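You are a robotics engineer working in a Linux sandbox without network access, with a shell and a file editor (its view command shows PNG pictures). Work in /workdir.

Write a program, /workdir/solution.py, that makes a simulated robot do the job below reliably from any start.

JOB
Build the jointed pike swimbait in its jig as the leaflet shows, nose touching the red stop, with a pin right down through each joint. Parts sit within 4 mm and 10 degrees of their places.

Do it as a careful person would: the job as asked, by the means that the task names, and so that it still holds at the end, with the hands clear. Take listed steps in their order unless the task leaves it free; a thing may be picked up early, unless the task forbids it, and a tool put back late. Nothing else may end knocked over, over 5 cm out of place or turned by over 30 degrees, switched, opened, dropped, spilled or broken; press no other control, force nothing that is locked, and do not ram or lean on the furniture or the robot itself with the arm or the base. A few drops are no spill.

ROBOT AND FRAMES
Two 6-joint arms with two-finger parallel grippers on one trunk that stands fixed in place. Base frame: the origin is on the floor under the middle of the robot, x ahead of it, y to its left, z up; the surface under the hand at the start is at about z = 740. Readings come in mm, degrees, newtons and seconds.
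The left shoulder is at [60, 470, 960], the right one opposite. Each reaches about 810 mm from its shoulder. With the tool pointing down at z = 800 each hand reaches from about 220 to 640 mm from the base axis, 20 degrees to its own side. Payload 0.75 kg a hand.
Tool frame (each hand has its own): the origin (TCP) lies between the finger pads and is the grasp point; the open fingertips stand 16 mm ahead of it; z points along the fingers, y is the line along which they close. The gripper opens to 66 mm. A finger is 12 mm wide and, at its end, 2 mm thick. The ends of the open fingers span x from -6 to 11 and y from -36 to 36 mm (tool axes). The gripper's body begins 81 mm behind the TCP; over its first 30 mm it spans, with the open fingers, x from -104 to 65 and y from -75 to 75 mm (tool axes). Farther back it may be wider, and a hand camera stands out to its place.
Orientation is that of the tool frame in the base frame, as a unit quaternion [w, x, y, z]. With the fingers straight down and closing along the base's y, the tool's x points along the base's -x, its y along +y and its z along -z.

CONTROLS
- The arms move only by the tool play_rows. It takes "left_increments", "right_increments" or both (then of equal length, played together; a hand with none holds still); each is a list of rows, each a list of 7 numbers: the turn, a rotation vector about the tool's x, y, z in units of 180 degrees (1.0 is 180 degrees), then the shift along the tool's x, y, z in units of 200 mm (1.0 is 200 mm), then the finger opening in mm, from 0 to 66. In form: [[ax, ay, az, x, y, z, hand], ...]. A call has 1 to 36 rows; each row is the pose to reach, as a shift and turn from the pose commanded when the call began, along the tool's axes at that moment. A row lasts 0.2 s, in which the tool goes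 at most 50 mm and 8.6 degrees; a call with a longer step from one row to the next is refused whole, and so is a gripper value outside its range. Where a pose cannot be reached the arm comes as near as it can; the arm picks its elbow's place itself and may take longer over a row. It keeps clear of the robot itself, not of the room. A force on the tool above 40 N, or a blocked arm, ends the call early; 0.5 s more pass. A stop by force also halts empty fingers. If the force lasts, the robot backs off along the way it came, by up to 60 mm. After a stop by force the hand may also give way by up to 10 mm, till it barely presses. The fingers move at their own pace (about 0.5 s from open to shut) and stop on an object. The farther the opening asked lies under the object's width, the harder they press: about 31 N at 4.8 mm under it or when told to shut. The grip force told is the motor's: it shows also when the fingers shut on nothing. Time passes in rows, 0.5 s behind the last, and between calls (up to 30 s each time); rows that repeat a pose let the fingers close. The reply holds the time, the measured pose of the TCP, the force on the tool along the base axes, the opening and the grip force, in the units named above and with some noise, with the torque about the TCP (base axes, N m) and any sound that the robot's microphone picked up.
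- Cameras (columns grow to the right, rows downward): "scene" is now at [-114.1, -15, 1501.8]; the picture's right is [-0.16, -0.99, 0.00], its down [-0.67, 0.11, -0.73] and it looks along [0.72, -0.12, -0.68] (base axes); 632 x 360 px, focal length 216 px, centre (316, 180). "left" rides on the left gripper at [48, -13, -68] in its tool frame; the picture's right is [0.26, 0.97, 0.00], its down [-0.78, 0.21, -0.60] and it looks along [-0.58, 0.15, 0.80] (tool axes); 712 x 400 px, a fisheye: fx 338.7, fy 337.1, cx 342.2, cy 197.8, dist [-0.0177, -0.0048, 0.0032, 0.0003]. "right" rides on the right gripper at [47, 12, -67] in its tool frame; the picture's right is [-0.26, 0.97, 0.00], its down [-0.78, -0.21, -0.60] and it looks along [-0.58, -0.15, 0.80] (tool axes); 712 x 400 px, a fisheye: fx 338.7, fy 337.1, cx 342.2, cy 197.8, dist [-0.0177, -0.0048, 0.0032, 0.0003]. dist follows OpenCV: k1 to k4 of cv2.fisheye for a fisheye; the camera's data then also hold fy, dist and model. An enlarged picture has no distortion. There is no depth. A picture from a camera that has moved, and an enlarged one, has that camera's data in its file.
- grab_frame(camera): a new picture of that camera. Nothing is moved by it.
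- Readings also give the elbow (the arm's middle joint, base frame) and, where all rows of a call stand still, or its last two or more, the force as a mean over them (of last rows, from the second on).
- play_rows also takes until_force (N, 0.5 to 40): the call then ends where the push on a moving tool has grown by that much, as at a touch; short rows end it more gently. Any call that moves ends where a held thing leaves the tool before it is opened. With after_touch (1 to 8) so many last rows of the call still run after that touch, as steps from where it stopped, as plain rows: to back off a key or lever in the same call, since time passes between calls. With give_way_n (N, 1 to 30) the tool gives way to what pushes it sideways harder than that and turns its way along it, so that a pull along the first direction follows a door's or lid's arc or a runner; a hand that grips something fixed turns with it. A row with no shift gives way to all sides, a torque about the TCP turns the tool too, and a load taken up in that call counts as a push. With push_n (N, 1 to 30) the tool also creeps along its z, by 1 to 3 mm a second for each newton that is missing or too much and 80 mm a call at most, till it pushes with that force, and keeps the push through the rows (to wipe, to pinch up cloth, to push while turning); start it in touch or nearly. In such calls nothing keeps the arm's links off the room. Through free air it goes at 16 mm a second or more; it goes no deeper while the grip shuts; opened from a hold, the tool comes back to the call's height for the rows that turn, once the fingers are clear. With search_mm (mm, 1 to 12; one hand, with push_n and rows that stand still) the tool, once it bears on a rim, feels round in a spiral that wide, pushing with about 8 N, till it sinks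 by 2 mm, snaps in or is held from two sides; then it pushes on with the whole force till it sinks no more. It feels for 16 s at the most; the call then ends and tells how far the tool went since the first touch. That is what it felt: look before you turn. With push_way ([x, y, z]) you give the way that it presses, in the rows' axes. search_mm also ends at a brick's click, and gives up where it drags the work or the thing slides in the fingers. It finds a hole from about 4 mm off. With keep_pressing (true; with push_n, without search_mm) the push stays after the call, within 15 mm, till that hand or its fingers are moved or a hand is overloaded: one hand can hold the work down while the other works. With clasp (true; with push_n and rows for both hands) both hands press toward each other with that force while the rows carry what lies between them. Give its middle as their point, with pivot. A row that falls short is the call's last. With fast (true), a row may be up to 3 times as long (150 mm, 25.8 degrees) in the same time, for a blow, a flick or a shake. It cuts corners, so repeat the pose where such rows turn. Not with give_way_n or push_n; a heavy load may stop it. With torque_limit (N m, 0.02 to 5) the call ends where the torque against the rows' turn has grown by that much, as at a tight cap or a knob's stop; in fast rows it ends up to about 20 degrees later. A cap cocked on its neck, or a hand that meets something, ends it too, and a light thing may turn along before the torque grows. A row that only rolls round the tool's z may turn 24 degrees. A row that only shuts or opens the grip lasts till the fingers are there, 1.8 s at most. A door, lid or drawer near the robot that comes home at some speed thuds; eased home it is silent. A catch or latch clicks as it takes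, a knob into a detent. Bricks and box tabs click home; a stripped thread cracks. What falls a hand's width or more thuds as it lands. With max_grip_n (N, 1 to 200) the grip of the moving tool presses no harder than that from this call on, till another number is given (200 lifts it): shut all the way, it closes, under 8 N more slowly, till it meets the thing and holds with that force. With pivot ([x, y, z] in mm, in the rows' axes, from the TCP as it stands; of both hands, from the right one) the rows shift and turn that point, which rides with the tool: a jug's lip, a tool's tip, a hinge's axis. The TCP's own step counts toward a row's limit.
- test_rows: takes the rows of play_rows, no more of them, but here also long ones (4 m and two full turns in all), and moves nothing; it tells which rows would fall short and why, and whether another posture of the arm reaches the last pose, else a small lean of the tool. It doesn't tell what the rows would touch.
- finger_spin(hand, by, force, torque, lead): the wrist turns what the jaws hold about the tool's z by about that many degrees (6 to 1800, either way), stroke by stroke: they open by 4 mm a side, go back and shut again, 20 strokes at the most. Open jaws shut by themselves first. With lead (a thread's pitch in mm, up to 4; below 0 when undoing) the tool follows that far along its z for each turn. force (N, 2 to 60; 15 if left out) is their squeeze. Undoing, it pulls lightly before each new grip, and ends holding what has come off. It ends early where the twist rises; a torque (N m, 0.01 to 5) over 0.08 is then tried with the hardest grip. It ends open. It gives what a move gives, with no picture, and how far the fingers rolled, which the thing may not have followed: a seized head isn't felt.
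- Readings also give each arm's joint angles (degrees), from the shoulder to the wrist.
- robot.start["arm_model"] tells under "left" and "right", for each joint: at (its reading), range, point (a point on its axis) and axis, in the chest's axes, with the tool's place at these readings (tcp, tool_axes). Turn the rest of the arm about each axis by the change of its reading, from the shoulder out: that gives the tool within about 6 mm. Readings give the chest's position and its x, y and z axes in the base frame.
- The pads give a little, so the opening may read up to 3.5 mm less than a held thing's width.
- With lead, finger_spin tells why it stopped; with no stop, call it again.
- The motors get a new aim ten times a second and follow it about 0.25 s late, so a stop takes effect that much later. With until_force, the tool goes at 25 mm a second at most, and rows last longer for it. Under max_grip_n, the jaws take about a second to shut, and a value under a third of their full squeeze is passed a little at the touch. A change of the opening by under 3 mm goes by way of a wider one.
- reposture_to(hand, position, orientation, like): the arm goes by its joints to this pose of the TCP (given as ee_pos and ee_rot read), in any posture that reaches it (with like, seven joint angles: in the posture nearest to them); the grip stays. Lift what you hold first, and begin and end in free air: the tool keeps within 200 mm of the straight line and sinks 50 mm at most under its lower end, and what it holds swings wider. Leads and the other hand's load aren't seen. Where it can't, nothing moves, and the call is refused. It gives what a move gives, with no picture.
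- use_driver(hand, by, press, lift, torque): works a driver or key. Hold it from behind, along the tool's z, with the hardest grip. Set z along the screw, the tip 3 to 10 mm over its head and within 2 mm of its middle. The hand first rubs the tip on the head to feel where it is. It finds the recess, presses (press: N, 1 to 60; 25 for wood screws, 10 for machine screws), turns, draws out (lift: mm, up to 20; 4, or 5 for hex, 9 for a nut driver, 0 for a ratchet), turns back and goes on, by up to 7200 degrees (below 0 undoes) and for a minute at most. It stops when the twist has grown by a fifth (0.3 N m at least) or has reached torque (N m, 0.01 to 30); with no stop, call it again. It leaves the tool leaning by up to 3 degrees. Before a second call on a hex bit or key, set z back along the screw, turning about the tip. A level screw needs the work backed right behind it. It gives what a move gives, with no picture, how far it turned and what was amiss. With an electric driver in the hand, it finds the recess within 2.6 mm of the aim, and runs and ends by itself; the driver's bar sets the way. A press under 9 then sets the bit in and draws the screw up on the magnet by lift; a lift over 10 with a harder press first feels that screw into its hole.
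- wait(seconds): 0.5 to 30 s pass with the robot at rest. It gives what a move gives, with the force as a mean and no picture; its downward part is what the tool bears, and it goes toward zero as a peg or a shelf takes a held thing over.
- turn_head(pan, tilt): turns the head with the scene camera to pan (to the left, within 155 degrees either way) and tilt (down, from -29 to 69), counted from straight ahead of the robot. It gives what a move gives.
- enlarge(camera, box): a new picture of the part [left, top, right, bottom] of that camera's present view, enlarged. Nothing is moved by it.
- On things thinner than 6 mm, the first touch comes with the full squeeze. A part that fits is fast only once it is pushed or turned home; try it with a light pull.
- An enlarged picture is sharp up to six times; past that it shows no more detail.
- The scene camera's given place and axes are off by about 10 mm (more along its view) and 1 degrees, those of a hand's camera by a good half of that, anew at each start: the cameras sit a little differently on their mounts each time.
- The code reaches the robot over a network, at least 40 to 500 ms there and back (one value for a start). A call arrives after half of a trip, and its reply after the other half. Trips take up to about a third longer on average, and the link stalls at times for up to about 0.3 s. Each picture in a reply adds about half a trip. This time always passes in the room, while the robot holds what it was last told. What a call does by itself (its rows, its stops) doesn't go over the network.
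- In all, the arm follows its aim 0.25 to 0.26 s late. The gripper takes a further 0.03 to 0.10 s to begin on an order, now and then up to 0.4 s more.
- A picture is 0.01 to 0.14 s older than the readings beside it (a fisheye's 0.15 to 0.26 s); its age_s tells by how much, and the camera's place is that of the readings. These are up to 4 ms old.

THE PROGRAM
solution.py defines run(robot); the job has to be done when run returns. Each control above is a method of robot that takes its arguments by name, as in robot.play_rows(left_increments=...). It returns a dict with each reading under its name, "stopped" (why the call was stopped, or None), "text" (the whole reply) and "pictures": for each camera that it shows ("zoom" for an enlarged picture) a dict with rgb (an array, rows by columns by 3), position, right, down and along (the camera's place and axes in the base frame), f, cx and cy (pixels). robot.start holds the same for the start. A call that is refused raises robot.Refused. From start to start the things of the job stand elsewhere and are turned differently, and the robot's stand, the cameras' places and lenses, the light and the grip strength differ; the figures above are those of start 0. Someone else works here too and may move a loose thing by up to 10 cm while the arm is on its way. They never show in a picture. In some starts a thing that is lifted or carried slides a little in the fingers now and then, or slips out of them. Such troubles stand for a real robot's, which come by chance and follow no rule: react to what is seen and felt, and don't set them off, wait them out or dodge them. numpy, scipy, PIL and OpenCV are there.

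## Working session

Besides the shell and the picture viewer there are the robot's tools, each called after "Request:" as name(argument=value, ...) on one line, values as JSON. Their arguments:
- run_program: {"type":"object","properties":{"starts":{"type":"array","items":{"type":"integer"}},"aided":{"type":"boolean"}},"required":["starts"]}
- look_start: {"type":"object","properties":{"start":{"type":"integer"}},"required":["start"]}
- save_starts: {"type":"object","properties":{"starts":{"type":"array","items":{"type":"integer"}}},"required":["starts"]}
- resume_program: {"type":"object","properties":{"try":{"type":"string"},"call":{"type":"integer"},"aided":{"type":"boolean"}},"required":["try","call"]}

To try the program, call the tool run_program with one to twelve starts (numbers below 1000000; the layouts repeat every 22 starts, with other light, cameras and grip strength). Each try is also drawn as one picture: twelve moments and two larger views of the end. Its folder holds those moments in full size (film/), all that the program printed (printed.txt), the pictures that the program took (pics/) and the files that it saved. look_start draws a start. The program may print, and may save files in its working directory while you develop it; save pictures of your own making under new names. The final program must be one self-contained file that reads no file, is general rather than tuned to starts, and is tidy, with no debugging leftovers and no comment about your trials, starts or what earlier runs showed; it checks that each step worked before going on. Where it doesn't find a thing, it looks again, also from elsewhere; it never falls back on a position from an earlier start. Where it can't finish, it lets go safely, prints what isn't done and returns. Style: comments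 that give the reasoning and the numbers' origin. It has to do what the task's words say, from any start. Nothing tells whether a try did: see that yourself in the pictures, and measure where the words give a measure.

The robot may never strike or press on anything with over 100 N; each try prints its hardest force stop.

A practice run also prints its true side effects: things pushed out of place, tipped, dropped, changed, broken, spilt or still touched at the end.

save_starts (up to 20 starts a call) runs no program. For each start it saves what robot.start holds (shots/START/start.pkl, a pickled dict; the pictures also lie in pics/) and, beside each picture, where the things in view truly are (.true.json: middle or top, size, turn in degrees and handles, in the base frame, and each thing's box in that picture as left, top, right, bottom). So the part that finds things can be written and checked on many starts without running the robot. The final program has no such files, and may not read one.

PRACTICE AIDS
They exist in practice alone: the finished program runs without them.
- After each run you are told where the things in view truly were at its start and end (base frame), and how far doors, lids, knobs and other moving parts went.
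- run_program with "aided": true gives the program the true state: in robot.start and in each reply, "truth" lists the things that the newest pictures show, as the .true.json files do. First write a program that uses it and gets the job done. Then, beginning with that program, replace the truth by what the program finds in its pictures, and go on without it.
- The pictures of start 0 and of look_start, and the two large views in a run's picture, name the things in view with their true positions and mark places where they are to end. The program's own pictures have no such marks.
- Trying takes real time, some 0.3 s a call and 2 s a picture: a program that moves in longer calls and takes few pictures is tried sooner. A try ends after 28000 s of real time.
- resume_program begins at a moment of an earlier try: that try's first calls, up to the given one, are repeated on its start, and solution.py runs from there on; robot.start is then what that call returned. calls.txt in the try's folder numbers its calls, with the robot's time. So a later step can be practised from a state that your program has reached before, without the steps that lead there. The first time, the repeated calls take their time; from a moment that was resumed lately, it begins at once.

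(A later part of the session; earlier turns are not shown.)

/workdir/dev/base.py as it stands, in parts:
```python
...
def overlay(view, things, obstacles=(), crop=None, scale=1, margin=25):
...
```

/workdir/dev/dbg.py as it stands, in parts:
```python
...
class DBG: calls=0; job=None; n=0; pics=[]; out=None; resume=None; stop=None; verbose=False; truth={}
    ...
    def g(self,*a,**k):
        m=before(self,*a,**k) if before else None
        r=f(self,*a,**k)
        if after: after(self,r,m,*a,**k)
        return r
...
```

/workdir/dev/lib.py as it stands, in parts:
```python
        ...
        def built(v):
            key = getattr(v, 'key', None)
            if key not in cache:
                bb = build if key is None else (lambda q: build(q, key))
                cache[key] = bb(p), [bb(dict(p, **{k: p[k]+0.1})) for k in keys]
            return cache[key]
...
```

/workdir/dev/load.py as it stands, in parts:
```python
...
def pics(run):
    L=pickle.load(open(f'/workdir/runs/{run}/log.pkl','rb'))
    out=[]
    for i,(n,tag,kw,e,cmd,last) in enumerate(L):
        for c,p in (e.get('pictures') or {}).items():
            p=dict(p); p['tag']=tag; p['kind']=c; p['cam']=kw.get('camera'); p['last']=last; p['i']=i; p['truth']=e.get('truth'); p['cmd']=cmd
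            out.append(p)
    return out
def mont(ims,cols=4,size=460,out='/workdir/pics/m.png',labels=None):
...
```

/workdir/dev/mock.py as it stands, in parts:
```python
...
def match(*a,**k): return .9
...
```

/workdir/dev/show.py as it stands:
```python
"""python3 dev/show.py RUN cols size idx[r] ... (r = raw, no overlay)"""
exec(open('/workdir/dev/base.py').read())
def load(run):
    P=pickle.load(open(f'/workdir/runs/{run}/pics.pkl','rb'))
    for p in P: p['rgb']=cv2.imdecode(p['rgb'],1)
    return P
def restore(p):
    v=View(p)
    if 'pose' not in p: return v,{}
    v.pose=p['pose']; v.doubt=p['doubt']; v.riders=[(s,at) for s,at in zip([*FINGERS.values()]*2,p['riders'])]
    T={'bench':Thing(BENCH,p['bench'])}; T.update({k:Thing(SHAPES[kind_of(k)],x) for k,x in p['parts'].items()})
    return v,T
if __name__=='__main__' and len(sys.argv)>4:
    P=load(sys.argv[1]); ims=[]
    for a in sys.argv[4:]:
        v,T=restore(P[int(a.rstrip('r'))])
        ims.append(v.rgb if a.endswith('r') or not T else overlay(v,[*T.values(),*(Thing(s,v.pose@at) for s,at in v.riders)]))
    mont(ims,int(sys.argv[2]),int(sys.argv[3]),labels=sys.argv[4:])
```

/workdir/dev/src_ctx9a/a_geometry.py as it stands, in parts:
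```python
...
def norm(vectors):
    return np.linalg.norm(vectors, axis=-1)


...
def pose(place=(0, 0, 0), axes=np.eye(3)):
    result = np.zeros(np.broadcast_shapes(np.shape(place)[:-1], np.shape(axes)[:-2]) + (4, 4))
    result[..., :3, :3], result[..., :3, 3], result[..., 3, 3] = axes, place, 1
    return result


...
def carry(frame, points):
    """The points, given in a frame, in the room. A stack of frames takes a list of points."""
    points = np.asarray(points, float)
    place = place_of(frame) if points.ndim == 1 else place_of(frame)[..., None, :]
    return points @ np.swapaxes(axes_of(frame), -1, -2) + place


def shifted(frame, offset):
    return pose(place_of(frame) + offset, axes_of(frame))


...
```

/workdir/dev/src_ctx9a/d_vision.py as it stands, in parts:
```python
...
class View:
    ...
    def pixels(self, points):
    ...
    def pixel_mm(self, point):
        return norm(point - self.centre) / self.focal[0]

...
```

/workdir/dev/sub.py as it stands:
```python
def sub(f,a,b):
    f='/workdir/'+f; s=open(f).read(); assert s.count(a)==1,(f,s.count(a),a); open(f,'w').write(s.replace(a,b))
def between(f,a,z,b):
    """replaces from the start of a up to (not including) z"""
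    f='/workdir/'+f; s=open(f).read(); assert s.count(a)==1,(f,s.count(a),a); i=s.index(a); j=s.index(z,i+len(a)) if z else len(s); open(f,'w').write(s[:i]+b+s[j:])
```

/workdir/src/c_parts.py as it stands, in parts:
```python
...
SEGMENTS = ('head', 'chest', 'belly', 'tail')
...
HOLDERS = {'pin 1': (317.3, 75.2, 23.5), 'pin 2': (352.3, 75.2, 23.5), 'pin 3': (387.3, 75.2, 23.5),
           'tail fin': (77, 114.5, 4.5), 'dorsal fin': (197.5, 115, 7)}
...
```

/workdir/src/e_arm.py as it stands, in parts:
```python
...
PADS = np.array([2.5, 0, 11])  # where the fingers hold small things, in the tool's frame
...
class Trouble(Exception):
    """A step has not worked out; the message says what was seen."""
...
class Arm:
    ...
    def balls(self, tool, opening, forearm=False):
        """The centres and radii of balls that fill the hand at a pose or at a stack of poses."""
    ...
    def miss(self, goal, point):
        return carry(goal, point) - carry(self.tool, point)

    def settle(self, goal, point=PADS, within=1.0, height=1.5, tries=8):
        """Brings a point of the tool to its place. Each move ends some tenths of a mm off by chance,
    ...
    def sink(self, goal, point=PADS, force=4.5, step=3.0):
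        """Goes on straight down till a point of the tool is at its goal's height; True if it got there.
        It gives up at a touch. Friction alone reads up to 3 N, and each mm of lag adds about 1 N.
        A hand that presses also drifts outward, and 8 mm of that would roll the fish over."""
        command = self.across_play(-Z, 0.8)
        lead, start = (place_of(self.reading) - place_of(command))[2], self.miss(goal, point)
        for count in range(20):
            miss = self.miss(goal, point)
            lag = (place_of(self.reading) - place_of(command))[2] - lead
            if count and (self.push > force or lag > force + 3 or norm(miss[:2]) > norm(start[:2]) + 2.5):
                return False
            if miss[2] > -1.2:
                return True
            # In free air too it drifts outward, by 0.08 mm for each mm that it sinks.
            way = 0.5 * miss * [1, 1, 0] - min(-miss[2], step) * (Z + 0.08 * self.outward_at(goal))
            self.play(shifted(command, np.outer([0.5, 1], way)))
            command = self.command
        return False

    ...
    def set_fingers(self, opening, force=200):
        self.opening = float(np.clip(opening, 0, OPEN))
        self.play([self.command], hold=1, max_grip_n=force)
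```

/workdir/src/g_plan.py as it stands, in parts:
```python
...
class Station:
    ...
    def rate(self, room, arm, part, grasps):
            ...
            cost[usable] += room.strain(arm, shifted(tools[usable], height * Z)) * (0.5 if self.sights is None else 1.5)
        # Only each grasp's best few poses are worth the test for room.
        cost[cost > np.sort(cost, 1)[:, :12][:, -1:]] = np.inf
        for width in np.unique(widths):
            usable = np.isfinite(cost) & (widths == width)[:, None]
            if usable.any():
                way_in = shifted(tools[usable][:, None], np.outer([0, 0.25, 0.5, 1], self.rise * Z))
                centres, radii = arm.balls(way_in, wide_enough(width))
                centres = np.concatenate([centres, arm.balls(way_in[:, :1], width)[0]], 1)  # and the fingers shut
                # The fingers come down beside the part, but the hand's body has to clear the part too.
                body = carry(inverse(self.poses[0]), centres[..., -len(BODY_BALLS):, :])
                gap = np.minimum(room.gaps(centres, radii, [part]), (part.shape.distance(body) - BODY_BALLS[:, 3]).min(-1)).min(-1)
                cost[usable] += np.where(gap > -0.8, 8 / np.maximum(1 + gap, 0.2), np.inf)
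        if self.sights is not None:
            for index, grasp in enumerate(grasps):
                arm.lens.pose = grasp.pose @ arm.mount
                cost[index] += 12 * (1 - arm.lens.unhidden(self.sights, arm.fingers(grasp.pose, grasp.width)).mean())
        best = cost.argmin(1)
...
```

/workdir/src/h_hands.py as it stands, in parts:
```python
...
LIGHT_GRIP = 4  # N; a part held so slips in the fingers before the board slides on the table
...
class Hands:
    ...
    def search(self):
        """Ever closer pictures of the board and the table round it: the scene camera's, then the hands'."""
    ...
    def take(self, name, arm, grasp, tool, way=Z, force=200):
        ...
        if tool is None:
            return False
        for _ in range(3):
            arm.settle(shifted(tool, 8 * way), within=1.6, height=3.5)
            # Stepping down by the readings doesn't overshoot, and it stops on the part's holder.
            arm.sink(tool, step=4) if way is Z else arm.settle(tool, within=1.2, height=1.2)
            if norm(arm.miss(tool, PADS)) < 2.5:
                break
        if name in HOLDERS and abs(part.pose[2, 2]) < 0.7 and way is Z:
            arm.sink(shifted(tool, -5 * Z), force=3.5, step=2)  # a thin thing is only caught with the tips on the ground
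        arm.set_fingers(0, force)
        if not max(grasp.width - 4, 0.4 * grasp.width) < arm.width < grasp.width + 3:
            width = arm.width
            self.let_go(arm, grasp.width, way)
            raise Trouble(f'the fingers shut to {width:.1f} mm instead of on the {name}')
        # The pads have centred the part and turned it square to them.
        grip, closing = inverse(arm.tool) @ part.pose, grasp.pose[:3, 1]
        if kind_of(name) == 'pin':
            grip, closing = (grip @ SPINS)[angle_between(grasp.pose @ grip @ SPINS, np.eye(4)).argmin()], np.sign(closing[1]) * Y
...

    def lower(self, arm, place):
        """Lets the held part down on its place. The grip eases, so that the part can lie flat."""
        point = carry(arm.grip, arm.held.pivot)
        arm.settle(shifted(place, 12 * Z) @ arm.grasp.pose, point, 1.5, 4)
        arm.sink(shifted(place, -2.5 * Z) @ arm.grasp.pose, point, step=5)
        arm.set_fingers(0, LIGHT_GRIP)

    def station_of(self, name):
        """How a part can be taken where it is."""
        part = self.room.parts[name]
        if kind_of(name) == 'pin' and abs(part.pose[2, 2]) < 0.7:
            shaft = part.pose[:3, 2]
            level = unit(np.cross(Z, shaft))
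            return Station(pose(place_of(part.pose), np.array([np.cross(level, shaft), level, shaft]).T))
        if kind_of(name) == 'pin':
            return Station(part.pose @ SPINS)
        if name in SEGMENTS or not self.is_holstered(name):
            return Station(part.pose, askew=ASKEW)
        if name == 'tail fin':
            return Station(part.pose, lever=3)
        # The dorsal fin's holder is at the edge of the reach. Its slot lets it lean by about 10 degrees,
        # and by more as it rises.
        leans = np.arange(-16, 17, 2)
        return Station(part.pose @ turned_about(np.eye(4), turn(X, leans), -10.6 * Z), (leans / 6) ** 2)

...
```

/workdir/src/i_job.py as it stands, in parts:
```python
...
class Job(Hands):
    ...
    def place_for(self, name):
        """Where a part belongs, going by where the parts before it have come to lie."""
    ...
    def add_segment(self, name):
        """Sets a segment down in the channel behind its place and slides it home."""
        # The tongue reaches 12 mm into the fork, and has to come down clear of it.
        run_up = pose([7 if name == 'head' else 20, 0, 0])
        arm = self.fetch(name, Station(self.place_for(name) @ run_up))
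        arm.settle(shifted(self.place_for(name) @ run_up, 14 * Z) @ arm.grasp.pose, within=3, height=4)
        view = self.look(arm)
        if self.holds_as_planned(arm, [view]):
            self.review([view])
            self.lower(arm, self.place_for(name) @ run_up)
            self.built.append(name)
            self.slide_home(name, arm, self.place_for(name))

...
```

View /workdir/pics/m.png

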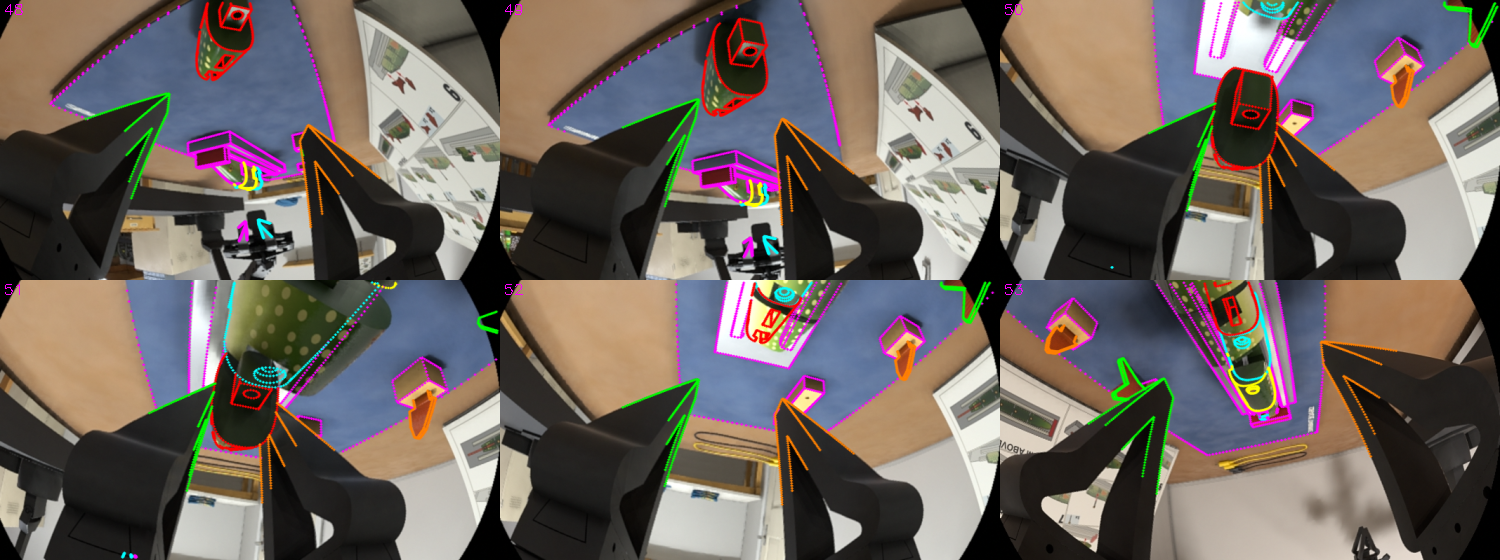

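```bash
cd /workdir && awk '/CHECKPOINT belly/{f=1} /CHECKPOINT tail/{f=0} f' runs/034_start104/log.txt | grep -v "align\|settle" | cut -c1-230 | head -34; python3 dev/show.py 034_start104 3 500 37 38 39 43 45 47
```

```text
 150  274.1 === CHECKPOINT belly real 492 cpu 39
 150  274.1 TRUTH head [41. -2. 21.] y0 t0; chest seg [96. -2. 22.] y0 t0; hinge pin [71. -2. 25.] y58 t0;
 151  280.1 take belly left at [30.  0. 22.] tilt 30 camera up
 152  284.1 travel l [  75.6 -109.7   56.4] r[166.1 -29.   45. ] miss [-0.5  0.2  1.3] q [-37.  32.  96. -43.  50. -83.] F[-4.7  3.   1.5] w66.2 g0
 153  284.1 track belly pics [34] 0.61 [  54.4 -104.4  -29.2] r[ -1.3   0.3 -19.3] moved [-1.4 -0.1 -0.5  0.8  0.8  0.6]
 154  286.1    glide l miss [ 1.7 -0.1  0.7] F[ 1.1 -0.8  1.8] w42.8 g0 
 155  286.1 track belly pics [35] 0.65 [  54.3 -104.8  -29.6] r[ -2.1   0.3 -19.3] moved [-0.1  0.  -0.4  0.2  0.7  0. ]
 156  287.9    glide l miss [-1.5  0.5 -0.5] F[-4.3  2.8  1.2] w42.8 g0 
 158  290.1 sink l True 2 miss [-0.3  1.4  0.9] F[-1.   1.8  2.2] w42.8 g0
 159  291.4 fingers l F[-0.4  0.7  2.4] w25.8 g33
 160  293.5    glide l miss [-2.   0.6 -1.1] F[-0.6  0.7 -3.3] w25.8 g33  held [  52.8 -102.2   29.4] r[ -1.8   0.8 -18.7]
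 161  295.9 travel l [156.8  -1.8  83.3] r[-173.8   -0.   -47. ] miss [0.7 4.2 1.7] q [ -38.   49.   58.  -31.   56. -117.] F[0.8 1.1 0.6] w25.8 g33
 162  295.9 grip belly pics [36] 0.73 moved (tool axes) [ 0.3  0.3 -0.2  1.3 -0.4  1.2]
 163  298.4    glide l miss [-1.5 -2.7  0.7] F[ 0.5 -1.1  2. ] w25.8 g33  held [133.7  -4.7  14.7] r[-0.3 -0.1  0.1]
 165  299.2 grip belly pics [37] 0.68 moved (tool axes) [-0.1  0.6  0.1 -2.2 -0.1 -1.1]
 165  299.2 review [37] 0.72 [39.8 -2.3 22.1] [95.6 -2.  23.1] nose 3.0
 166  301.6    glide l miss [-0.9 -1.7 -2.9] F[ 7.1 -5.1 -2.2] w25.8 g33  held [133.8  -3.4   9.3] r[-0.5  0.3  0.2]
 170  305.8 sink l False 2 miss [ 4.   0.7 12.9] F[ 1.8 -0.3  1.2] w25.8 g33
 171  306.9 fingers l F[-1.6  0.9  0.5] w26.8 g6
 172  308.2    glide l miss [-1.6  0.  -2.1] F[ 3.  -2.5 -2.1] w26.8 g6  held [130.5  -1.7   7.4] r[-0.2  0.2  0.3]
 173  309.5    glide l miss [ 0.7 -1.  -0.3] F[ 7.2 -5.4 -2.8] w26.8 g6  held [126.8  -2.5   9.2] r[-0.3  0.2 -0. ]
 174  311.0    glide l miss [ 4.2 -2.8  2.3] F[ 6.4 -7.6 -3.1] w26.8 g6  held [124.6  -4.1  11.4] r[ 0.1 -0.6 -0.3]
 175  312.9    glide l miss [ 9.1 -5.   4.9] F[  4.7 -10.7  -2.4] w26.9 g6  held [123.5  -5.7  13.9] r[ 0.5 -0.7 -1. ]
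 181  318.7 fingers l F[ 4.5 -3.4 -0.5] w43.8 g0
 182  320.4    glide l miss [-1.8 -1.3 -0.7] F[-0.2 -0.2 -3. ] w43.6 g0 
 183  320.4 track belly pics [38] 0.31 [112.2  -0.9  -0. ] r[-1.5 -0.  -4. ] moved [-0.8 -0.6 -0.  -0.   1.5 -4. ]
 183  320.4 review [38] 0.47 [37.3 -0.6 22. ] [93.7 -1.1 23.1] [140.7  -2.3  22.4] nose 0.5
 183  320.4 HOME belly misfit 0.7 [ 0.4 -2.3  0.7] r[-0.8  0.5  2.3] [62.8 -3.   0.5] r[-1.9 -0.1  2.1] [112.3  -1.1  -0.1] r[-2.5  0.  -4.4]
 183  320.4 === CHECKPOINT pin 2 real 549 cpu 43
 183  320.4 TRUTH head [39. -1. 21.] y3 t0; chest seg [94.  0. 22.] y1 t0; belly seg [154.   5.  18.] y2 t64; hinge pin [69.  0. 25.] y59 t0;
 183  320.4 take pin 2 right at [ 0.  0. -3.] tilt 55 camera up
 185  331.3 travel r [349.8  61.1  82.5] r[-103.5  -86.9  -53.9] miss [-1.6 -0.8  1.1] q [ 44.  38.  91. -77.  45. -69.] F[-3.6 -3.9  1.6] w66.0 g0
 186  331.3 track pin 2 pics [39] 0.79 [350.5  74.3  23.4] r[ 0.6 -2.8  0. ] moved [-0.7  0.8 -0.1 -2.8 -0.6  0. ]
 187  333.2    glide r miss [-0.   0.9 -0.3] F[-3.  -2.8  1.9] w23.0 g0 
```

View /workdir/pics/m.png

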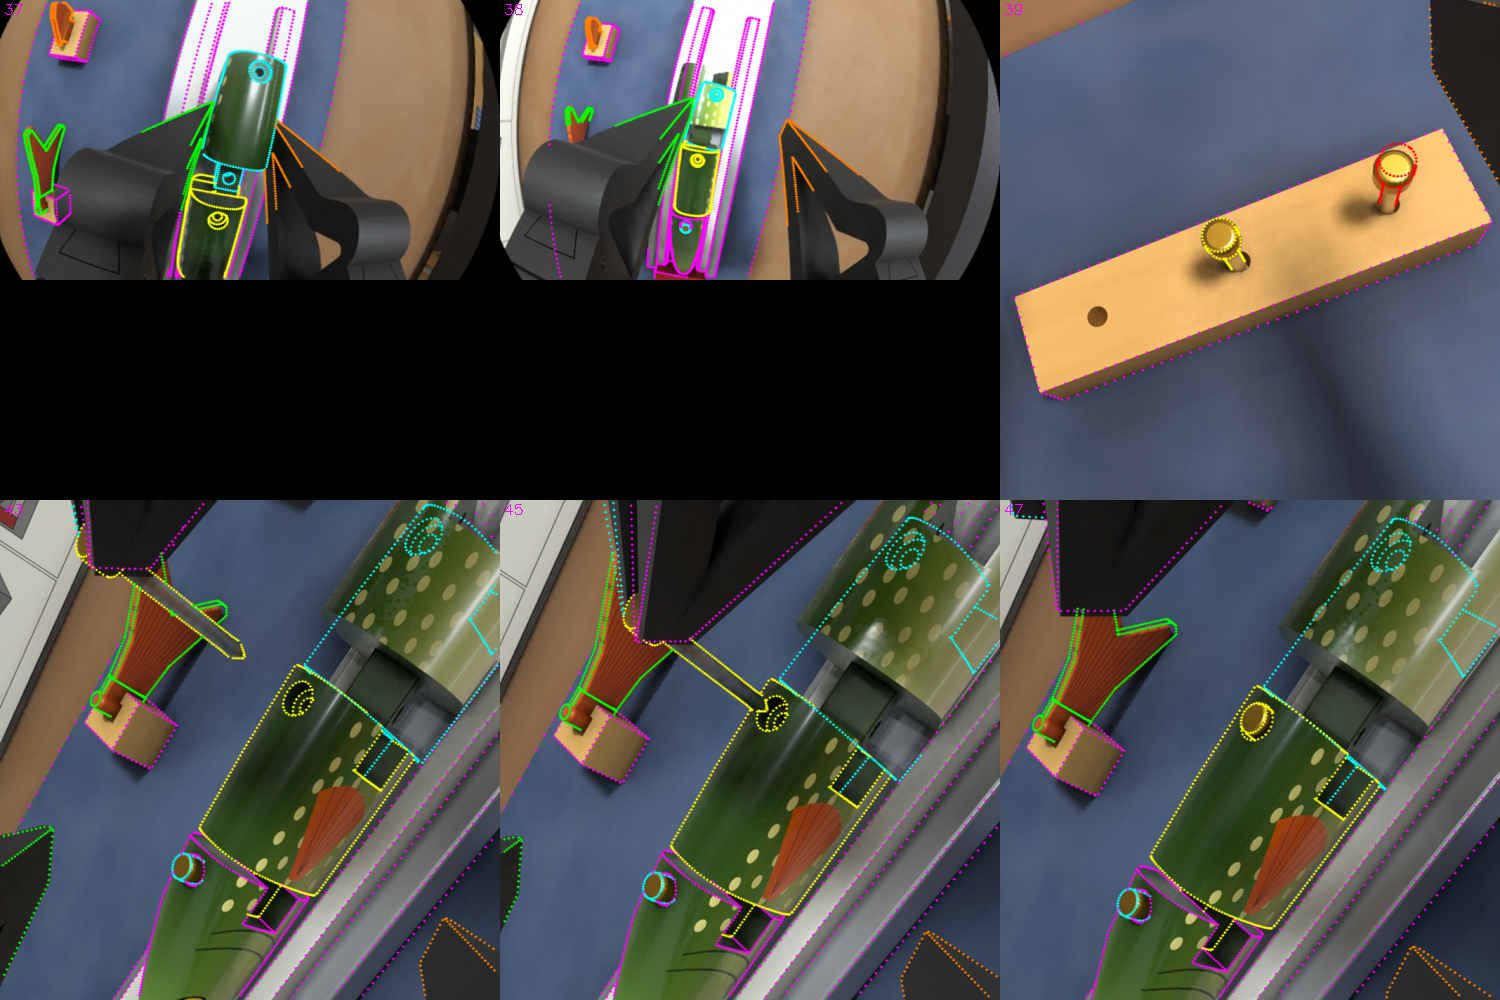

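```bash
cd /workdir && cat > dev/s1.py <<'E'
import re,glob,sys,numpy as np
runs=[r for p in sys.argv[1:] for r in sorted(glob.glob(f'/workdir/runs/{p}_*'))]
S=[];L=[]
for r in runs:
    try: lines=open(r+'/log.txt').read().splitlines()
    except: continue
    for i,l in enumerate(lines):
        if ' HOME ' in l:
            t=next(x for x in lines[i::-1] if ' track ' in x); m=re.search(r'track (.*) pics \[(\d+)\] ([\d.]+)',t)
            S.append((float(m[3]),m[1],r[-12:],m[2]))
        if ' fingers ' in l and re.search(r' g[3-9]$',l):
            p=[x for x in lines[i-2:i] if ' sink ' in x]
            if p and 'w' in p[-1] and not p[-1].endswith('g0'):
                m=re.search(r'sink (.) (\w+) (\d+) miss \[(.*?)\] F\[(.*?)\]',p[-1]); L.append((float(m[4].split()[2]),m[2],m[4],m[5].split()[2],r[-12:],l.split()[0]))
S.sort(); print(len(S),S[:14]); print(np.percentile([s[0] for s in S],[5,25,50,75]))
L.sort(reverse=True); print(len(L)); [print(x) for x in L[:16]]; print(np.percentile([s[0] for s in L],[5,25,50,75,95]), sum(s[1]=='True' for s in L))
E
python3 dev/s1.py 028 031 033 034
```

```text
172 [(0.26, 'tail', '034_start104', '52'), (0.26, 'tail', '034_start104', '67'), (0.31, 'belly', '034_start104', '38'), (0.41, 'tail', '/034_start95', '163'), (0.41, 'tail', '034_start105', '181'), (0.42, 'head', '/028_start54', '15'), (0.43, 'belly', '/031_start73', '37'), (0.44, 'chest', '/034_start96', '20'), (0.44, 'tail', '/031_start68', '118'), (0.45, 'belly', '/031_start72', '43'), (0.46, 'tail', '034_start105', '86'), (0.47, 'head', '/028_start47', '23'), (0.47, 'tail', '034_start107', '192'), (0.47, 'tail', '034_start107', '89')]
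[0.4455 0.54   0.59   0.6425]
153
(12.9, 'False', ' 4.   0.7 12.9', '1.2', '034_start104', '171')
(11.6, 'False', ' 3.2 -1.  11.6', '5.', '034_start104', '250')
(9.2, 'False', '1.1 0.4 9.2', '6.5', '/033_start91', '94')
(8.9, 'False', '1.6 3.3 8.9', '1.1', '/028_start50', '62')
(8.4, 'False', '2.8 3.5 8.4', '1.5', '/033_start88', '530')
(7.3, 'False', '1.2 2.9 7.3', '1.3', '/028_start62', '65')
(5.6, 'False', ' 2.  -1.3  5.6', '7.1', '/033_start88', '646')
(5.4, 'False', '-1.4  2.   5.4', '8.1', '/034_start94', '74')
(5.3, 'False', '0.  2.2 5.3', '9.5', '/033_start88', '79')
(5.2, 'False', '0.2 1.  5.2', '7.1', '/033_start88', '180')
(5.1, 'False', ' 1.  -0.3  5.1', '7.5', '/034_start98', '89')
(4.9, 'False', '0.9 1.4 4.9', '7.2', '/033_start88', '403')
(4.9, 'False', '0.  1.4 4.9', '4.5', '/034_start98', '215')
(4.8, 'False', '0.5 0.2 4.8', '4.1', '/028_start49', '236')
(4.8, 'False', ' 1.1 -0.   4.8', '4.6', '/034_start98', '566')
(4.7, 'False', '0.7 0.7 4.7', '5.4', '/031_start79', '40')
[1.32 3.   3.5  4.1  5.34] 6
```

```bash
cd /workdir && cat > dev/s2.py <<'E'
exec(open('/workdir/dev/show.py').read().split("if __name__")[0])
import re
R=[]
for r in [r for p in sys.argv[1:] for r in sorted(glob.glob(f'/workdir/runs/{p}_*'))]:
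    run=os.path.basename(r); P=pickle.load(open(r+'/pics.pkl','rb')); seen=set()
    for l in open(r+'/log.txt'):
        m=re.search(r'SIGHT pin (\d) True \[(\d+), (\d+)\]',l)
        if not m or m[1] in seen: continue
        seen.add(m[1]); out=[]
        for i in (m[2],m[3]):
            p=P[int(i)]; p['rgb']=cv2.imdecode(p['rgb'],1); v,T=restore(p)
            out.append(v.match(T[SEGMENTS[int(m[1])]],list(T.values())))
        R.append((round(float(out[0][0]),2),int(out[0][1]),round(float(out[1][0]),2),int(out[1][1]),run,m[2]))
R.sort(); print(len(R)); [print(x) for x in R[:8]]; print(np.percentile([x[:4] for x in R],[0,5,25,50],axis=0))
E
python3 dev/s2.py 031 034
```

```text
55
(0.47, 268, 0.32, 102, '034_start104', '43')
(0.67, 242, 0.0, 0, '034_start98', '144')
(0.68, 364, 0.0, 0, '034_start103', '168')
(0.74, 269, 0.8, 166, '034_start107', '156')
(0.74, 373, 0.76, 114, '034_start92', '99')
(0.75, 275, 0.0, 0, '034_start96', '332')
(0.75, 387, 0.87, 192, '034_start105', '77')
(0.78, 258, 0.0, 0, '034_start95', '119')
[[  0.47 158.     0.     0.  ]
 [  0.72 240.8    0.     0.  ]
 [  0.82 266.     0.57  16.5 ]
 [  0.84 284.     0.76  44.  ]]
```

```bash
cd /workdir && awk '/CHECKPOINT pin 1/{f=1} /CHECKPOINT belly/{f=0} f' runs/034_start102/log.txt | grep -v "align" | cut -c1-200 | head -48
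```

```text
  87  144.7 === CHECKPOINT pin 1 real 326 cpu 31
  87  144.7 TRUTH head [38. -2. 21.] y-1 t0; chest seg [94. -2. 22.] y0 t0; belly seg [394. -23.   4.] y-68 t0;
  87  144.7 take pin 1 left at [ 0.  0. -3.] tilt 55 camera down
  88  150.5 travel l [310.6  69.5  84.7] r[-43.3 118.9  22.5] miss [-0.9  1.1 -0.6] q [-47.  61.  46.  -9.  19.   9.] F[-6.3  7.3  2. ] w65.8 g0
  89  150.5 track pin 1 pics [21] 0.80 [317.1  75.7  23.7] r[-0.2 -0.   0.1] moved [ 0.4  0.2  0.2 -0.   0.2  0.1]
  90  152.2    glide l miss [ 0.9 -0.8  1.9] F[-6.6  7.2  1.9] w22.8 g0 
  90  152.2 settle l None 1 miss [ 0.9 -0.8  1.9] F[-6.6  7.2  1.9] w22.8 g0
  91  152.2 track pin 1 pics [22] 0.83 [317.6  75.3  24.7] r[-0.3  0.4  0.2] moved [-0.3 -0.3  1.   0.4  0.   0.1]
  92  153.8    glide l miss [2.4 1.3 3.3] F[-3.6  2.8  1.1] w22.8 g0 
  93  154.6 settle l None 2 miss [ 0.4 -0.  -1.3] F[ 1.  -0.4  1.2] w22.8 g0
  95  156.5 sink l True 2 miss [-2.  -0.1 -1.6] F[-5.3  5.2  2.5] w22.8 g0
  96  157.5    glide l miss [-1.4  1.2 -1.5] F[ 3.  -1.2 -3. ] w22.8 g0 
  98  159.1 settle l None 3 miss [-0.3  0.8  0.9] F[ 2.3 -0.9 -3. ] w22.8 g0
 100  161.1 sink l False 2 miss [1.3 0.6 9.1] F[ 3.  -2.7 -0.1] w22.8 g0
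 100  161.1 settle l None 0 miss [1.3 0.6 1.1] F[ 3.  -2.7 -0.1] w22.8 g0
 102  163.1 sink l False 2 miss [2.4 0.6 8.8] F[ 2.  -1.1  1.2] w22.8 g0
 103  164.3 fingers l F[ 2.  -0.5  1.4] w0.2 g23
 105  166.2 fingers l F[-4.8  2.3  0.8] w22.9 g0
 106  167.8    glide l miss [-1.   1.6 -2.5] F[ 5.7 -7.4 -2.5] w22.9 g0 
 106  167.8 TROUBLE the fingers shut to 0.2 mm instead of on the pin 1
 106  167.8 === CHECKPOINT pin 1 real 352 cpu 32
 106  167.8 TRUTH head [38. -2. 21.] y-1 t0; chest seg [94. -2. 22.] y0 t0; belly seg [394. -23.   4.] y-68 t0;
 106  167.8 take pin 1 left at [ 0.  0. -3.] tilt 54 camera down
 107  169.5 travel l [310.9  69.7  86. ] r[-43.6 119.4  22.6] miss [0.8 0.4 0.5] q [-47.  62.  43.  -8.  21.   9.] F[-7.4  7.8  1.6] w66.0 g0
 109  171.2    glide l miss [-0.2 -0.5  1. ] F[ 0.5 -1.6  1.3] w22.9 g0 
 109  171.2 settle l None 1 miss [-0.2 -0.5  1. ] F[ 0.5 -1.6  1.3] w22.9 g0
 110  171.2 track pin 1 pics [24] 0.82 [316.5  74.7  23.8] r[ 0.  -0.5  0.2] moved [-0.6  0.7 -0.9 -1.  -0.3  0.1]
 111  172.7    glide l miss [-0.   0.5 -0.5] F[-7.2  6.5  1.9] w22.9 g0 
 111  172.7 settle l None 1 miss [-0.   0.5 -0.5] F[-7.2  6.5  1.9] w22.9 g0
 115  176.6 sink l True 4 miss [0.5 0.9 0.3] F[ 2.4 -2.3  1.4] w22.9 g0
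 116  177.8 fingers l F[ 1.3 -1.3  1.9] w6.1 g29
 117  179.0    glide l miss [-0.8 -0.6 -2.3] F[-8.3  8.1  1.8] w6.1 g29  held [316.9  75.7  27.5] r[ 0.2  0.  40.3]
 118  180.3    glide l miss [-0.2 -0.8 -4.7] F[ 8.7 -7.4 -3.7] w6.1 g29  held [317.5  75.4  28.8] r[ 0.1 -0.  39.7]
 119  181.3    glide l miss [-0.1  0.  -1.6] F[ 6.9 -6.1 -4. ] w6.1 g29  held [317.6  76.3  33.2] r[-0.1 -0.6 40.4]
 120  182.5    glide l miss [ 0.4 -0.7  2.8] F[ 5.9 -5.6 -3. ] w6.1 g29  held [318.1  75.6  41.9] r[-0.  -0.4 40. ]
 120  182.5 draw_out True 4 F[ 5.9 -5.6 -3. ] w6.1 g29
 121  184.1    glide l miss [-0.7  0.8 -0.6] F[ 4.2 -3.5 -3.3] w6.1 g29  held [317.4  76.3  83.3] r[ 0.3 -0.2 40. ]
 122  186.9 travel l [ 59.2  -3.1 111. ] r[-10.6 124.9   5. ] miss [1.6 0.4 0.9] q [-19.  29. 103. -80.  48. 119.] F[ 4.8 -2.6 -1.6] w6.1 g29
 124  190.0 land l False 1 miss [-1.9 -1.5  5. ] F[0.4 0.  1.6] w6.1 g29
 129  198.8 grip pin 1 pics [27, 28] 0.75 moved (tool axes) [ 0.2  0.3 -4.   0.3 -2.9 -0.4]
 129  198.8 SIGHT pin 1 True [27, 28] tip [-3.9 -2.4 17.6] axis [-2.6  0.9] host [ 0.2 -1.6  0.4] r[-0.2  0.1 -0.5] ['0.77', '0.83', '0.87', '0.86']
 133  207.8 sink l True 2 miss [ 1.4 -0.2 -0.1] F[ 1.5 -0.6  0.9] w6.1 g29
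 135  211.6 sink l True 1 miss [-0.6 -1.1 -0.7] F[-1.6  0.5  1.1] w6.1 g29
 137  215.4 sink l True 1 miss [-0.1 -1.5 -0.1] F[-1.9  0.8  1.8] w6.1 g29
 139  219.2 sink l True 1 miss [ 0.9 -0.3  0.8] F[-0.7  0.3  1.6] w6.1 g29
 143  228.7 sink l True 1 miss [ 0.3 -0.1 -0.9] F[ 0.7 -0.4  2. ] w6.1 g29
 143  228.7 land l True 14 miss [ 0.3 -0.1 -0.9] F[ 0.7 -0.4  2. ] w6.1 g29
 145  228.7 grip pin 1 pics [29, 30] 0.76 moved (tool axes) [ 0.4  0.   0.1 -0.1 -0.5  0.1]
```

```bash
cd /workdir && cat > dev/s3.py <<'E'
import re,glob,sys,numpy as np,collections
runs=[r for p in sys.argv[1:] for r in sorted(glob.glob(f'/workdir/runs/{p}_*'))]
n=0;out=[];G=[]
for r in runs:
    lines=[l for l in open(r+'/log.txt').read().splitlines() if 'align' not in l]
    for i,l in enumerate(lines):
        m=re.search(r'sink (.) (\w+) (\d+) miss \[(.*?)\] F\[(.*?)\] w([\d.]+) g(\d+)',l)
        if not m: continue
        n+=1; miss=np.array(m[4].split(),float); F=float(m[5].split()[2])
        nxt=lines[i+1].split()[2]
        if m[2]=='False' and F<3.6: out.append((r[-8:],l.split()[0],m[1],m[3],miss.tolist(),F,m[6],nxt))
        if nxt=='fingers' and m[7]=='0': G.append((round(np.linalg.norm(miss),1),miss.tolist(),F,lines[i+1].split()[-2],r[-12:],l.split()[0]))
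print(n,len(out)); print(collections.Counter(o[-1] for o in out)); [print(o) for o in out if o[4][2]>5]
G.sort(reverse=True); print(len(G)); [print(g) for g in G if g[0]>3.5 and g[2]<3.6]
E
python3 dev/s3.py 031 034 | cut -c1-110 | head -60
```

```text
990 57
Counter({'settle': 23, 'fingers': 20, 'glide': 9, 'grip': 3, 'sink': 2})
('_start66', '133', 'r', '1', [-4.2, 1.1, 9.9], 1.5, '42.7', 'glide')
('_start66', '138', 'r', '2', [-3.5, 1.9, 6.7], 1.8, '42.7', 'fingers')
('_start66', '223', 'l', '1', [2.0, 4.0, 9.3], 1.7, '39.1', 'settle')
('_start66', '227', 'l', '2', [-0.3, 4.1, 9.0], 1.6, '39.1', 'fingers')
('_start68', '61', 'l', '2', [1.7, 2.8, 5.7], 0.4, '43.9', 'settle')
('_start68', '84', 'l', '2', [0.8, 4.1, 8.2], 1.9, '44.0', 'settle')
('_start68', '382', 'r', '1', [3.2, -2.7, 8.6], 2.1, '2.9', 'fingers')
('_start69', '233', 'r', '1', [-3.8, 1.4, 8.9], 1.7, '22.9', 'fingers')
('_start72', '82', 'l', '2', [-0.1, 4.1, 6.5], 1.2, '44.2', 'settle')
('_start72', '350', 'l', '1', [2.4, 3.5, 7.1], 0.2, '22.8', 'settle')
('_start79', '92', 'r', '1', [-3.5, 2.0, 11.1], 2.0, '23.7', 'settle')
('_start79', '377', 'r', '2', [-2.4, 1.4, 9.5], 0.6, '19.3', 'settle')
('_start80', '59', 'l', '2', [2.0, 4.6, 8.7], 1.8, '43.6', 'settle')
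('_start80', '308', 'l', '1', [1.7, 3.4, 9.0], 1.1, '22.3', 'settle')
('start102', '100', 'l', '2', [1.3, 0.6, 9.1], -0.1, '22.8', 'settle')
('start102', '102', 'l', '2', [2.4, 0.6, 8.8], 1.2, '22.8', 'fingers')
('start104', '170', 'l', '2', [4.0, 0.7, 12.9], 1.2, '25.8', 'fingers')
('start104', '385', 'r', '10', [2.4, -2.4, 37.6], 2.0, '6.3', 'sink')
('start107', '34', 'l', '1', [0.9, 3.4, 8.0], 1.0, '42.0', 'settle')
('start107', '288', 'l', '2', [3.4, 1.4, 7.4], 1.1, '23.2', 'sink')
('start107', '378', 'r', '1', [-2.8, 2.7, 9.9], 0.5, '39.0', 'settle')
('start107', '382', 'r', '2', [-1.2, 3.7, 10.6], 0.5, '39.0', 'fingers')
('start107', '704', 'r', '2', [-2.6, 3.8, 5.8], 1.0, '19.7', 'settle')
('_start92', '112', 'l', '2', [1.8, 0.8, 8.8], 1.4, '23.3', 'settle')
('_start92', '115', 'l', '2', [-0.6, 2.3, 6.6], 2.1, '23.3', 'fingers')
('_start92', '205', 'r', '2', [-1.9, 1.5, 9.5], 2.4, '23.4', 'settle')
('_start92', '238', 'r', '4', [-1.8, 1.3, 10.0], 1.8, '6.1', 'grip')
('_start92', '425', 'l', '2', [3.4, -0.9, 6.9], 1.9, '22.8', 'settle')
('_start92', '482', 'l', '2', [1.3, 3.8, 8.8], 1.4, '22.7', 'settle')
('_start95', '90', 'r', '2', [-2.2, 1.8, 7.7], 2.3, '23.0', 'settle')
('_start96', '217', 'r', '1', [-2.7, 2.8, 7.2], 0.7, '42.9', 'settle')
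('_start96', '560', 'l', '2', [0.8, 2.0, 6.9], 1.1, '38.9', 'settle')
237
(np.float64(11.3), [-1.2, 3.7, 10.6], 0.5, 'w22.9', '034_start107', '382')
(np.float64(9.9), [-0.3, 4.1, 9.0], 1.6, 'w21.9', '/031_start66', '227')
(np.float64(9.8), [-3.8, 1.4, 8.9], 1.7, 'w6.5', '/031_start69', '233')
(np.float64(9.1), [2.4, 0.6, 8.8], 1.2, 'w0.2', '034_start102', '102')
(np.float64(7.8), [-3.5, 1.9, 6.7], 1.8, 'w26.3', '/031_start66', '138')
(np.float64(7.0), [-0.6, 2.3, 6.6], 2.1, 'w6.3', '/034_start92', '115')
(np.float64(5.9), [-2.2, 2.1, 5.0], 1.5, 'w6.5', '/034_start95', '95')
(np.float64(5.5), [-2.9, 3.6, 3.0], 2.3, 'w26.5', '/034_start98', '204')
(np.float64(4.6), [4.0, -1.9, -1.1], 2.0, 'w25.9', '/031_start73', '167')
(np.float64(4.3), [2.0, -2.3, -3.1], 2.2, 'w6.6', '/031_start79', '95')
(np.float64(3.7), [1.2, 3.2, 1.5], 1.8, 'w3.5', '/031_start79', '381')
```

```bash
cd /workdir && cat > dev/s4.py <<'E'
import pickle,sys,numpy as np
np.set_printoptions(precision=2,suppress=True,linewidth=200,floatmode='fixed',sign=' ')
for spec in sys.argv[1:]:
    run,a,b=spec.split(':'); M=pickle.load(open(f'/workdir/runs/{run}/moves.pkl','rb')); print(run)
    for m in M:
        if int(a)<=m['call']<=int(b): print(m['call'],'dc',(m['c']-m['c0'])[:5],'dr',(m['r']-m['r0'])[:5],'lead',(m['c']-m['r'])[1:3],'bias',m['bias'][1:3],'Fz',m['F'][2])
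E
python3 dev/s4.py 034_start107:375:382 034_start104:166:170 034_start102:96:102 031_start66:221:227
```

```text
034_start107
375 dc [-0.05  0.37  0.10  0.21 -0.40] dr [ 0.02  0.40 -0.00  0.15 -0.36] lead [ 0.13  0.73] bias [-0.85  0.58] Fz 1.3
376 dc [-0.06  0.36  0.12  0.22 -0.41] dr [ 0.03  0.55  0.12  0.16 -0.38] lead [-0.07  0.73] bias [-0.85  0.58] Fz 0.8
377 dc [-0.03 -2.33 -1.60 -1.34  1.50] dr [-0.02 -0.24 -1.78 -1.36  2.21] lead [-2.16  0.91] bias [-0.85  0.58] Fz -2.9
378 dc [-0.01  1.49  0.38  0.51 -0.74] dr [ 0.07 -0.14  0.05  0.13 -0.88] lead [-0.53  1.25] bias [-0.85  0.58] Fz 0.5
379 dc [-0.43 -0.13  0.91 -0.02  0.68] dr [-0.07  0.03  1.04  0.49  0.04] lead [-0.68  1.11] bias [-0.85  0.58] Fz 1.0
380 dc [-0.08 -1.60 -1.03  0.01  0.11] dr [-0.07 -0.51 -0.06  0.02  0.24] lead [-1.77  0.15] bias [-0.85  0.58] Fz -3.3
381 dc [-0.02  1.61  0.14  0.21 -0.62] dr [-0.08  0.03 -0.28  0.21 -0.40] lead [-0.18  0.56] bias [-0.85  0.58] Fz 0.6
382 dc [ 0.02  0.03  0.78  0.32 -0.73] dr [-0.02 -0.02  0.31 -0.00 -0.79] lead [-0.14  1.03] bias [-0.85  0.58] Fz 0.5
034_start104
166 dc [-1.07 -2.22  2.44  1.17 -2.70] dr [-0.56 -0.49  1.43  0.96 -2.61] lead [-1.45  0.64] bias [-1.17  1.38] Fz -2.2
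167 dc [ 0.61 -0.12 -0.87 -0.01 -0.01] dr [ 0.14 -0.07 -0.09  0.17 -0.04] lead [-1.50 -0.14] bias [-1.17  1.38] Fz -2.7
168 dc [-0.68 -0.05 -0.06 -0.03 -0.04] dr [-0.14 -0.00 -0.17  0.05 -0.23] lead [-1.55 -0.03] bias [-1.17  1.38] Fz -2.6
169 dc [-0.02  1.60  0.37 -0.58 -0.60] dr [-0.14  0.31 -0.38 -0.49 -0.08] lead [-0.26  0.72] bias [-1.17  1.38] Fz 0.5
170 dc [ 0.11  0.20  0.66 -0.46 -0.65] dr [-0.05 -0.03  0.36 -0.50 -0.82] lead [-0.03  1.02] bias [-1.17  1.38] Fz 1.2
034_start102
96 dc [-0.60 -2.41  0.04  0.52  0.54] dr [ 0.02 -0.72  0.12  0.54  0.12] lead [-2.05  0.82] bias [-1.03  0.48] Fz -3.0
97 dc [-0.07 -0.12  0.02 -0.00  0.07] dr [-0.07 -0.20  0.13  0.90 -0.05] lead [-1.96  0.71] bias [-1.03  0.48] Fz -3.2
98 dc [-0.07  0.02 -0.02 -0.00 -0.26] dr [-0.08  0.05 -0.28  0.26  0.22] lead [-1.99  0.96] bias [-1.03  0.48] Fz -3.0
99 dc [-0.04  1.57  0.12 -0.56 -0.47] dr [-0.02 -0.05  0.11 -1.20 -0.91] lead [-0.38  0.97] bias [-1.03  0.48] Fz 1.3
100 dc [ 0.00  0.07  0.67 -0.73 -0.72] dr [-0.03  0.02  0.65 -0.66 -0.96] lead [-0.32  0.98] bias [-1.03  0.48] Fz -0.1
101 dc [ 0.02  0.17 -0.19 -0.77 -0.62] dr [-0.01  0.11 -0.21 -0.51 -0.27] lead [-0.26  1.01] bias [-1.03  0.48] Fz 2.7
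102 dc [ 0.04  0.01  0.80 -1.15 -0.78] dr [-0.01 -0.03  0.56 -1.10 -0.82] lead [-0.22  1.26] bias [-1.03  0.48] Fz 1.2
031_start66
221 dc [ 0.04  0.48 -0.53  0.00  0.02] dr [-0.00  0.25  0.15 -0.03 -0.34] lead [ 0.06  0.15] bias [-0.73  0.28] Fz 2.0
222 dc [ 0.63 -2.48 -0.56 -0.41  0.36] dr [ 0.06 -0.78 -0.89 -0.02  0.72] lead [-1.64  0.48] bias [-0.73  0.28] Fz -2.4
223 dc [ 0.01  1.45  0.48  0.39 -0.74] dr [ 0.03 -0.14  0.40  0.14 -1.30] lead [-0.06  0.56] bias [-0.73  0.28] Fz 1.7
224 dc [ 0.00 -0.08  0.81 -0.38  0.72] dr [-0.02 -0.02  1.17 -0.17  0.25] lead [-0.11  0.19] bias [-0.73  0.28] Fz 0.1
225 dc [ 0.07 -1.54 -1.20  0.41 -0.28] dr [ 0.16 -0.18 -0.79  0.12  0.28] lead [-1.48 -0.22] bias [-0.73  0.28] Fz -2.2
226 dc [-0.07  1.52  0.32  0.09 -0.44] dr [ 0.01  0.17 -0.17  0.28 -0.29] lead [-0.13  0.27] bias [-0.73  0.28] Fz 1.1
227 dc [-0.11  0.10  0.65  0.11 -0.56] dr [ 0.03 -0.05  0.09  0.02 -0.45] lead [ 0.02  0.83] bias [-0.73  0.28] Fz 1.6
```

```bash
cd /workdir && cat > /tmp/p4.py <<'E'
exec(open('/workdir/dev/sub.py').read())
sub('src/e_arm.py',"""            if count and (self.push > force or lag > force + 3 or norm(miss[:2]) > norm(start[:2]) + 2.5):
                return False
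""","""            drift = norm(miss[:2]) - norm(start[:2])
            # While it feels nothing, lag and drift come from joints that set off late.
            patience = 1 if self.push > 2.8 else 2
            if count and (self.push > force or lag > patience * (force + 3) or drift > patience * 2.5):
                return False
""")
sub('src/g_plan.py',"""                centres = np.concatenate([centres, arm.balls(way_in[:, :1], width)[0]], 1)  # and the fingers shut
""","""                if self.sights is None:  # over a hole the shut fingers stop short, anywhere else they need room too
                    centres = np.concatenate([centres, arm.balls(way_in[:, :1], width)[0]], 1)
""")
sub('src/h_hands.py',"""                break
        if name in HOLDERS and abs(part.pose[2, 2]) < 0.7 and way is Z:
""","""                break
        if norm(arm.miss(tool, PADS)) > 6:
            raise Trouble(f"the {arm.side} hand doesn't get at the {name}")
        if name in HOLDERS and abs(part.pose[2, 2]) < 0.7 and way is Z:
""")
between('src/h_hands.py',"    def lower(","    def station_of(",'''    def lower(self, arm, place):
        """Lets the held part down on its place; True if it got there. The grip eases, so that it can lie flat."""
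        point, goal = carry(arm.grip, arm.held.pivot), place @ arm.grasp.pose
        for _ in range(3):
            arm.settle(shifted(goal, 12 * Z), point, 1.5, 4)
            arm.sink(shifted(goal, -2.5 * Z), point, step=5)
            if arm.miss(goal, point)[2] > -4:
                arm.set_fingers(0, LIGHT_GRIP)
                return True
        return False

''')
sub('src/i_job.py',"""            self.lower(arm, self.place_for(name) @ run_up)
            self.built.append(name)
""","""            if not self.lower(arm, self.place_for(name) @ run_up):
                raise Trouble(f"the {name} doesn't come down into the channel")
            self.built.append(name)
""")
E
python3 /tmp/p4.py; for s in 96 98 103; do grep "identify\|FIND\|FOUND\|nowhere\|TRUE " runs/034_start$s/log.txt | grep -B6 nowhere | cut -c1-150 | head -14; done
```

```text
 311  563.9 identify [83] [ 200.4 -169.3  -14.3] 0.56 pin 2 centre [ 175.7 -149.1  -26.2] yaw -1 tilt 86
 315  570.9 identify [84, 85] [ 176.3 -167.9  -24.9] 0.25 pin 2 centre [ 174.7 -150.6  -31.7] yaw 174 tilt 86
 315  570.9 identify [85, 84] [ 173.6 -168.5  -24.9] 0.23 pin 2 centre [ 174.4 -151.   -31.6] yaw 174 tilt 86
 323  589.0 identify [88] [ 203.9 -171.9  -14.3] 0.52 pin 2 centre [ 175.  -149.7  -26.1] yaw 4 tilt 85
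 327  596.6 identify [89, 90] [ 177.8 -167.8  -24.3] 0.31 pin 2 centre [ 177.7 -149.7  -27.8] yaw 174 tilt 87
 327  596.6 identify [90, 89] [ 175.8 -168.8  -24.3] 0.28 pin 2 centre [ 177.4 -150.1  -27.6] yaw 174 tilt 86
 330  606.4 TROUBLE the pin 2 is nowhere to be seen
--
 422  797.6 identify [133, 134] [ 176.1 -168.1  -24.8] 0.30 pin 2 centre [ 177.8 -150.   -26.4] yaw -4 tilt 84
 422  797.6 identify [134, 133] [ 176.3 -168.9  -24.8] 0.31 pin 2 centre [ 177.9 -150.   -26.4] yaw 176 tilt 84
 427  810.0 identify [136] [ 143.8 -167.2  -14.3] 0.32 pin 2 centre [ 175.2 -148.9  -26.2] yaw 174 tilt 87
 430  816.5 identify [137] [ 205.  -172.4  -14.3] 0.57 pin 2 centre [ 174.3 -149.3  -26.2] yaw 179 tilt 86
 434  824.0 identify [138, 139] [ 177.4 -167.9  -24.7] 0.30 pin 2 centre [ 177.5 -149.8  -28. ] yaw -7 tilt 88
 434  824.0 identify [139, 138] [ 175.4 -169.   -24.7] 0.27 pin 2 centre [ 177.2 -150.1  -27.7] yaw 173 tilt 88
 351  633.6 identify [88, 89] [ 218.5 -158.9  -24.9] 0.31 pin 2 centre [ 220.1 -140.7  -27.7] yaw -8 tilt 87
 351  633.6 identify [89, 88] [ 217.5 -158.9  -24.9] 0.36 pin 2 centre [ 235.6 -159.6  -26.2] yaw -93 tilt 88
 362  657.5 identify [93] [ 172.9 -156.3  -14.3] 0.53 pin 2 centre [ 205.1 -138.1  -26.2] yaw 168 tilt 86
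 367  668.3 identify [94, 95] [ 218.4 -159.   -24.6] 0.28 pin 2 centre [ 219.7 -141.   -27.7] yaw -8 tilt 88
 367  668.3 identify [95, 94] [ 215.4 -159.1  -24.6] 0.27 pin 2 centre [ 219.6 -141.1  -27.7] yaw -8 tilt 88
 367  668.3 identify [95, 94] [ 219.6 -159.5  -24.6] 0.27 pin 2 centre [ 219.6 -141.1  -27.7] yaw 172 tilt 88
 372  681.7 TROUBLE the pin 2 is nowhere to be seen
 289  571.8 identify [84] [ 192.6 -159.6  -14.3] 0.41 pin 2 centre [ 225.7 -141.8  -26.2] yaw -5 tilt 86
 294  583.5 identify [85, 86] [ 223.3 -160.6  -24.7] 0.34 pin 2 centre [ 228.  -142.3  -24.5] yaw -10 tilt 84
 294  583.5 identify [86, 85] [ 224.8 -161.4  -24.7] 0.36 pin 2 centre [ 228.  -142.2  -24.9] yaw 171 tilt 83
 302  602.7 identify [89] [ 235.8 -162.8  -14.3] 0.46 pin 2 centre [ 229.7 -143.2  -26.3] yaw 171 tilt 87
 306  609.8 identify [90, 91] [ 224.4 -160.8  -25.1] 0.37 pin 2 centre [ 227.2 -142.5  -26.1] yaw 171 tilt 87
 306  609.8 identify [91, 90] [ 223.1 -160.6  -25.1] 0.33 pin 2 centre [ 225.  -142.4  -28.8] yaw 169 tilt 88
 323  646.9 TROUBLE the pin 2 is nowhere to be seen
```

```bash
cd /workdir && cat > dev/crop.py <<'E'
"""dev/crop.py RUN name size idx... : crops round a part"""
exec(open('/workdir/dev/show.py').read().split("if __name__")[0])
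P=load(sys.argv[1]); ims=[]
for a in sys.argv[4:]:
    v,T=restore(P[int(a.rstrip('r'))]); t=T[sys.argv[2]]
    if a.endswith('r'):
        c=v.pixels(t.centre); r=1.6*t.shape.radius/v.pixel_mm(t.centre); ims.append(cv2.warpAffine(v.rgb,np.c_[np.eye(2),r-c]*(356/r),(712,712),flags=cv2.INTER_CUBIC))
    else: ims.append(overlay(v,[t],list(T.values()),True))
mont(ims,min(len(ims),6),int(sys.argv[3]),labels=sys.argv[4:])
E
python3 dev/crop.py 034_start96 "pin 2" 250 83r 83 84r 84 85r 85 88r 89r 89 90r 90 138r
```

```text
(no output)
```

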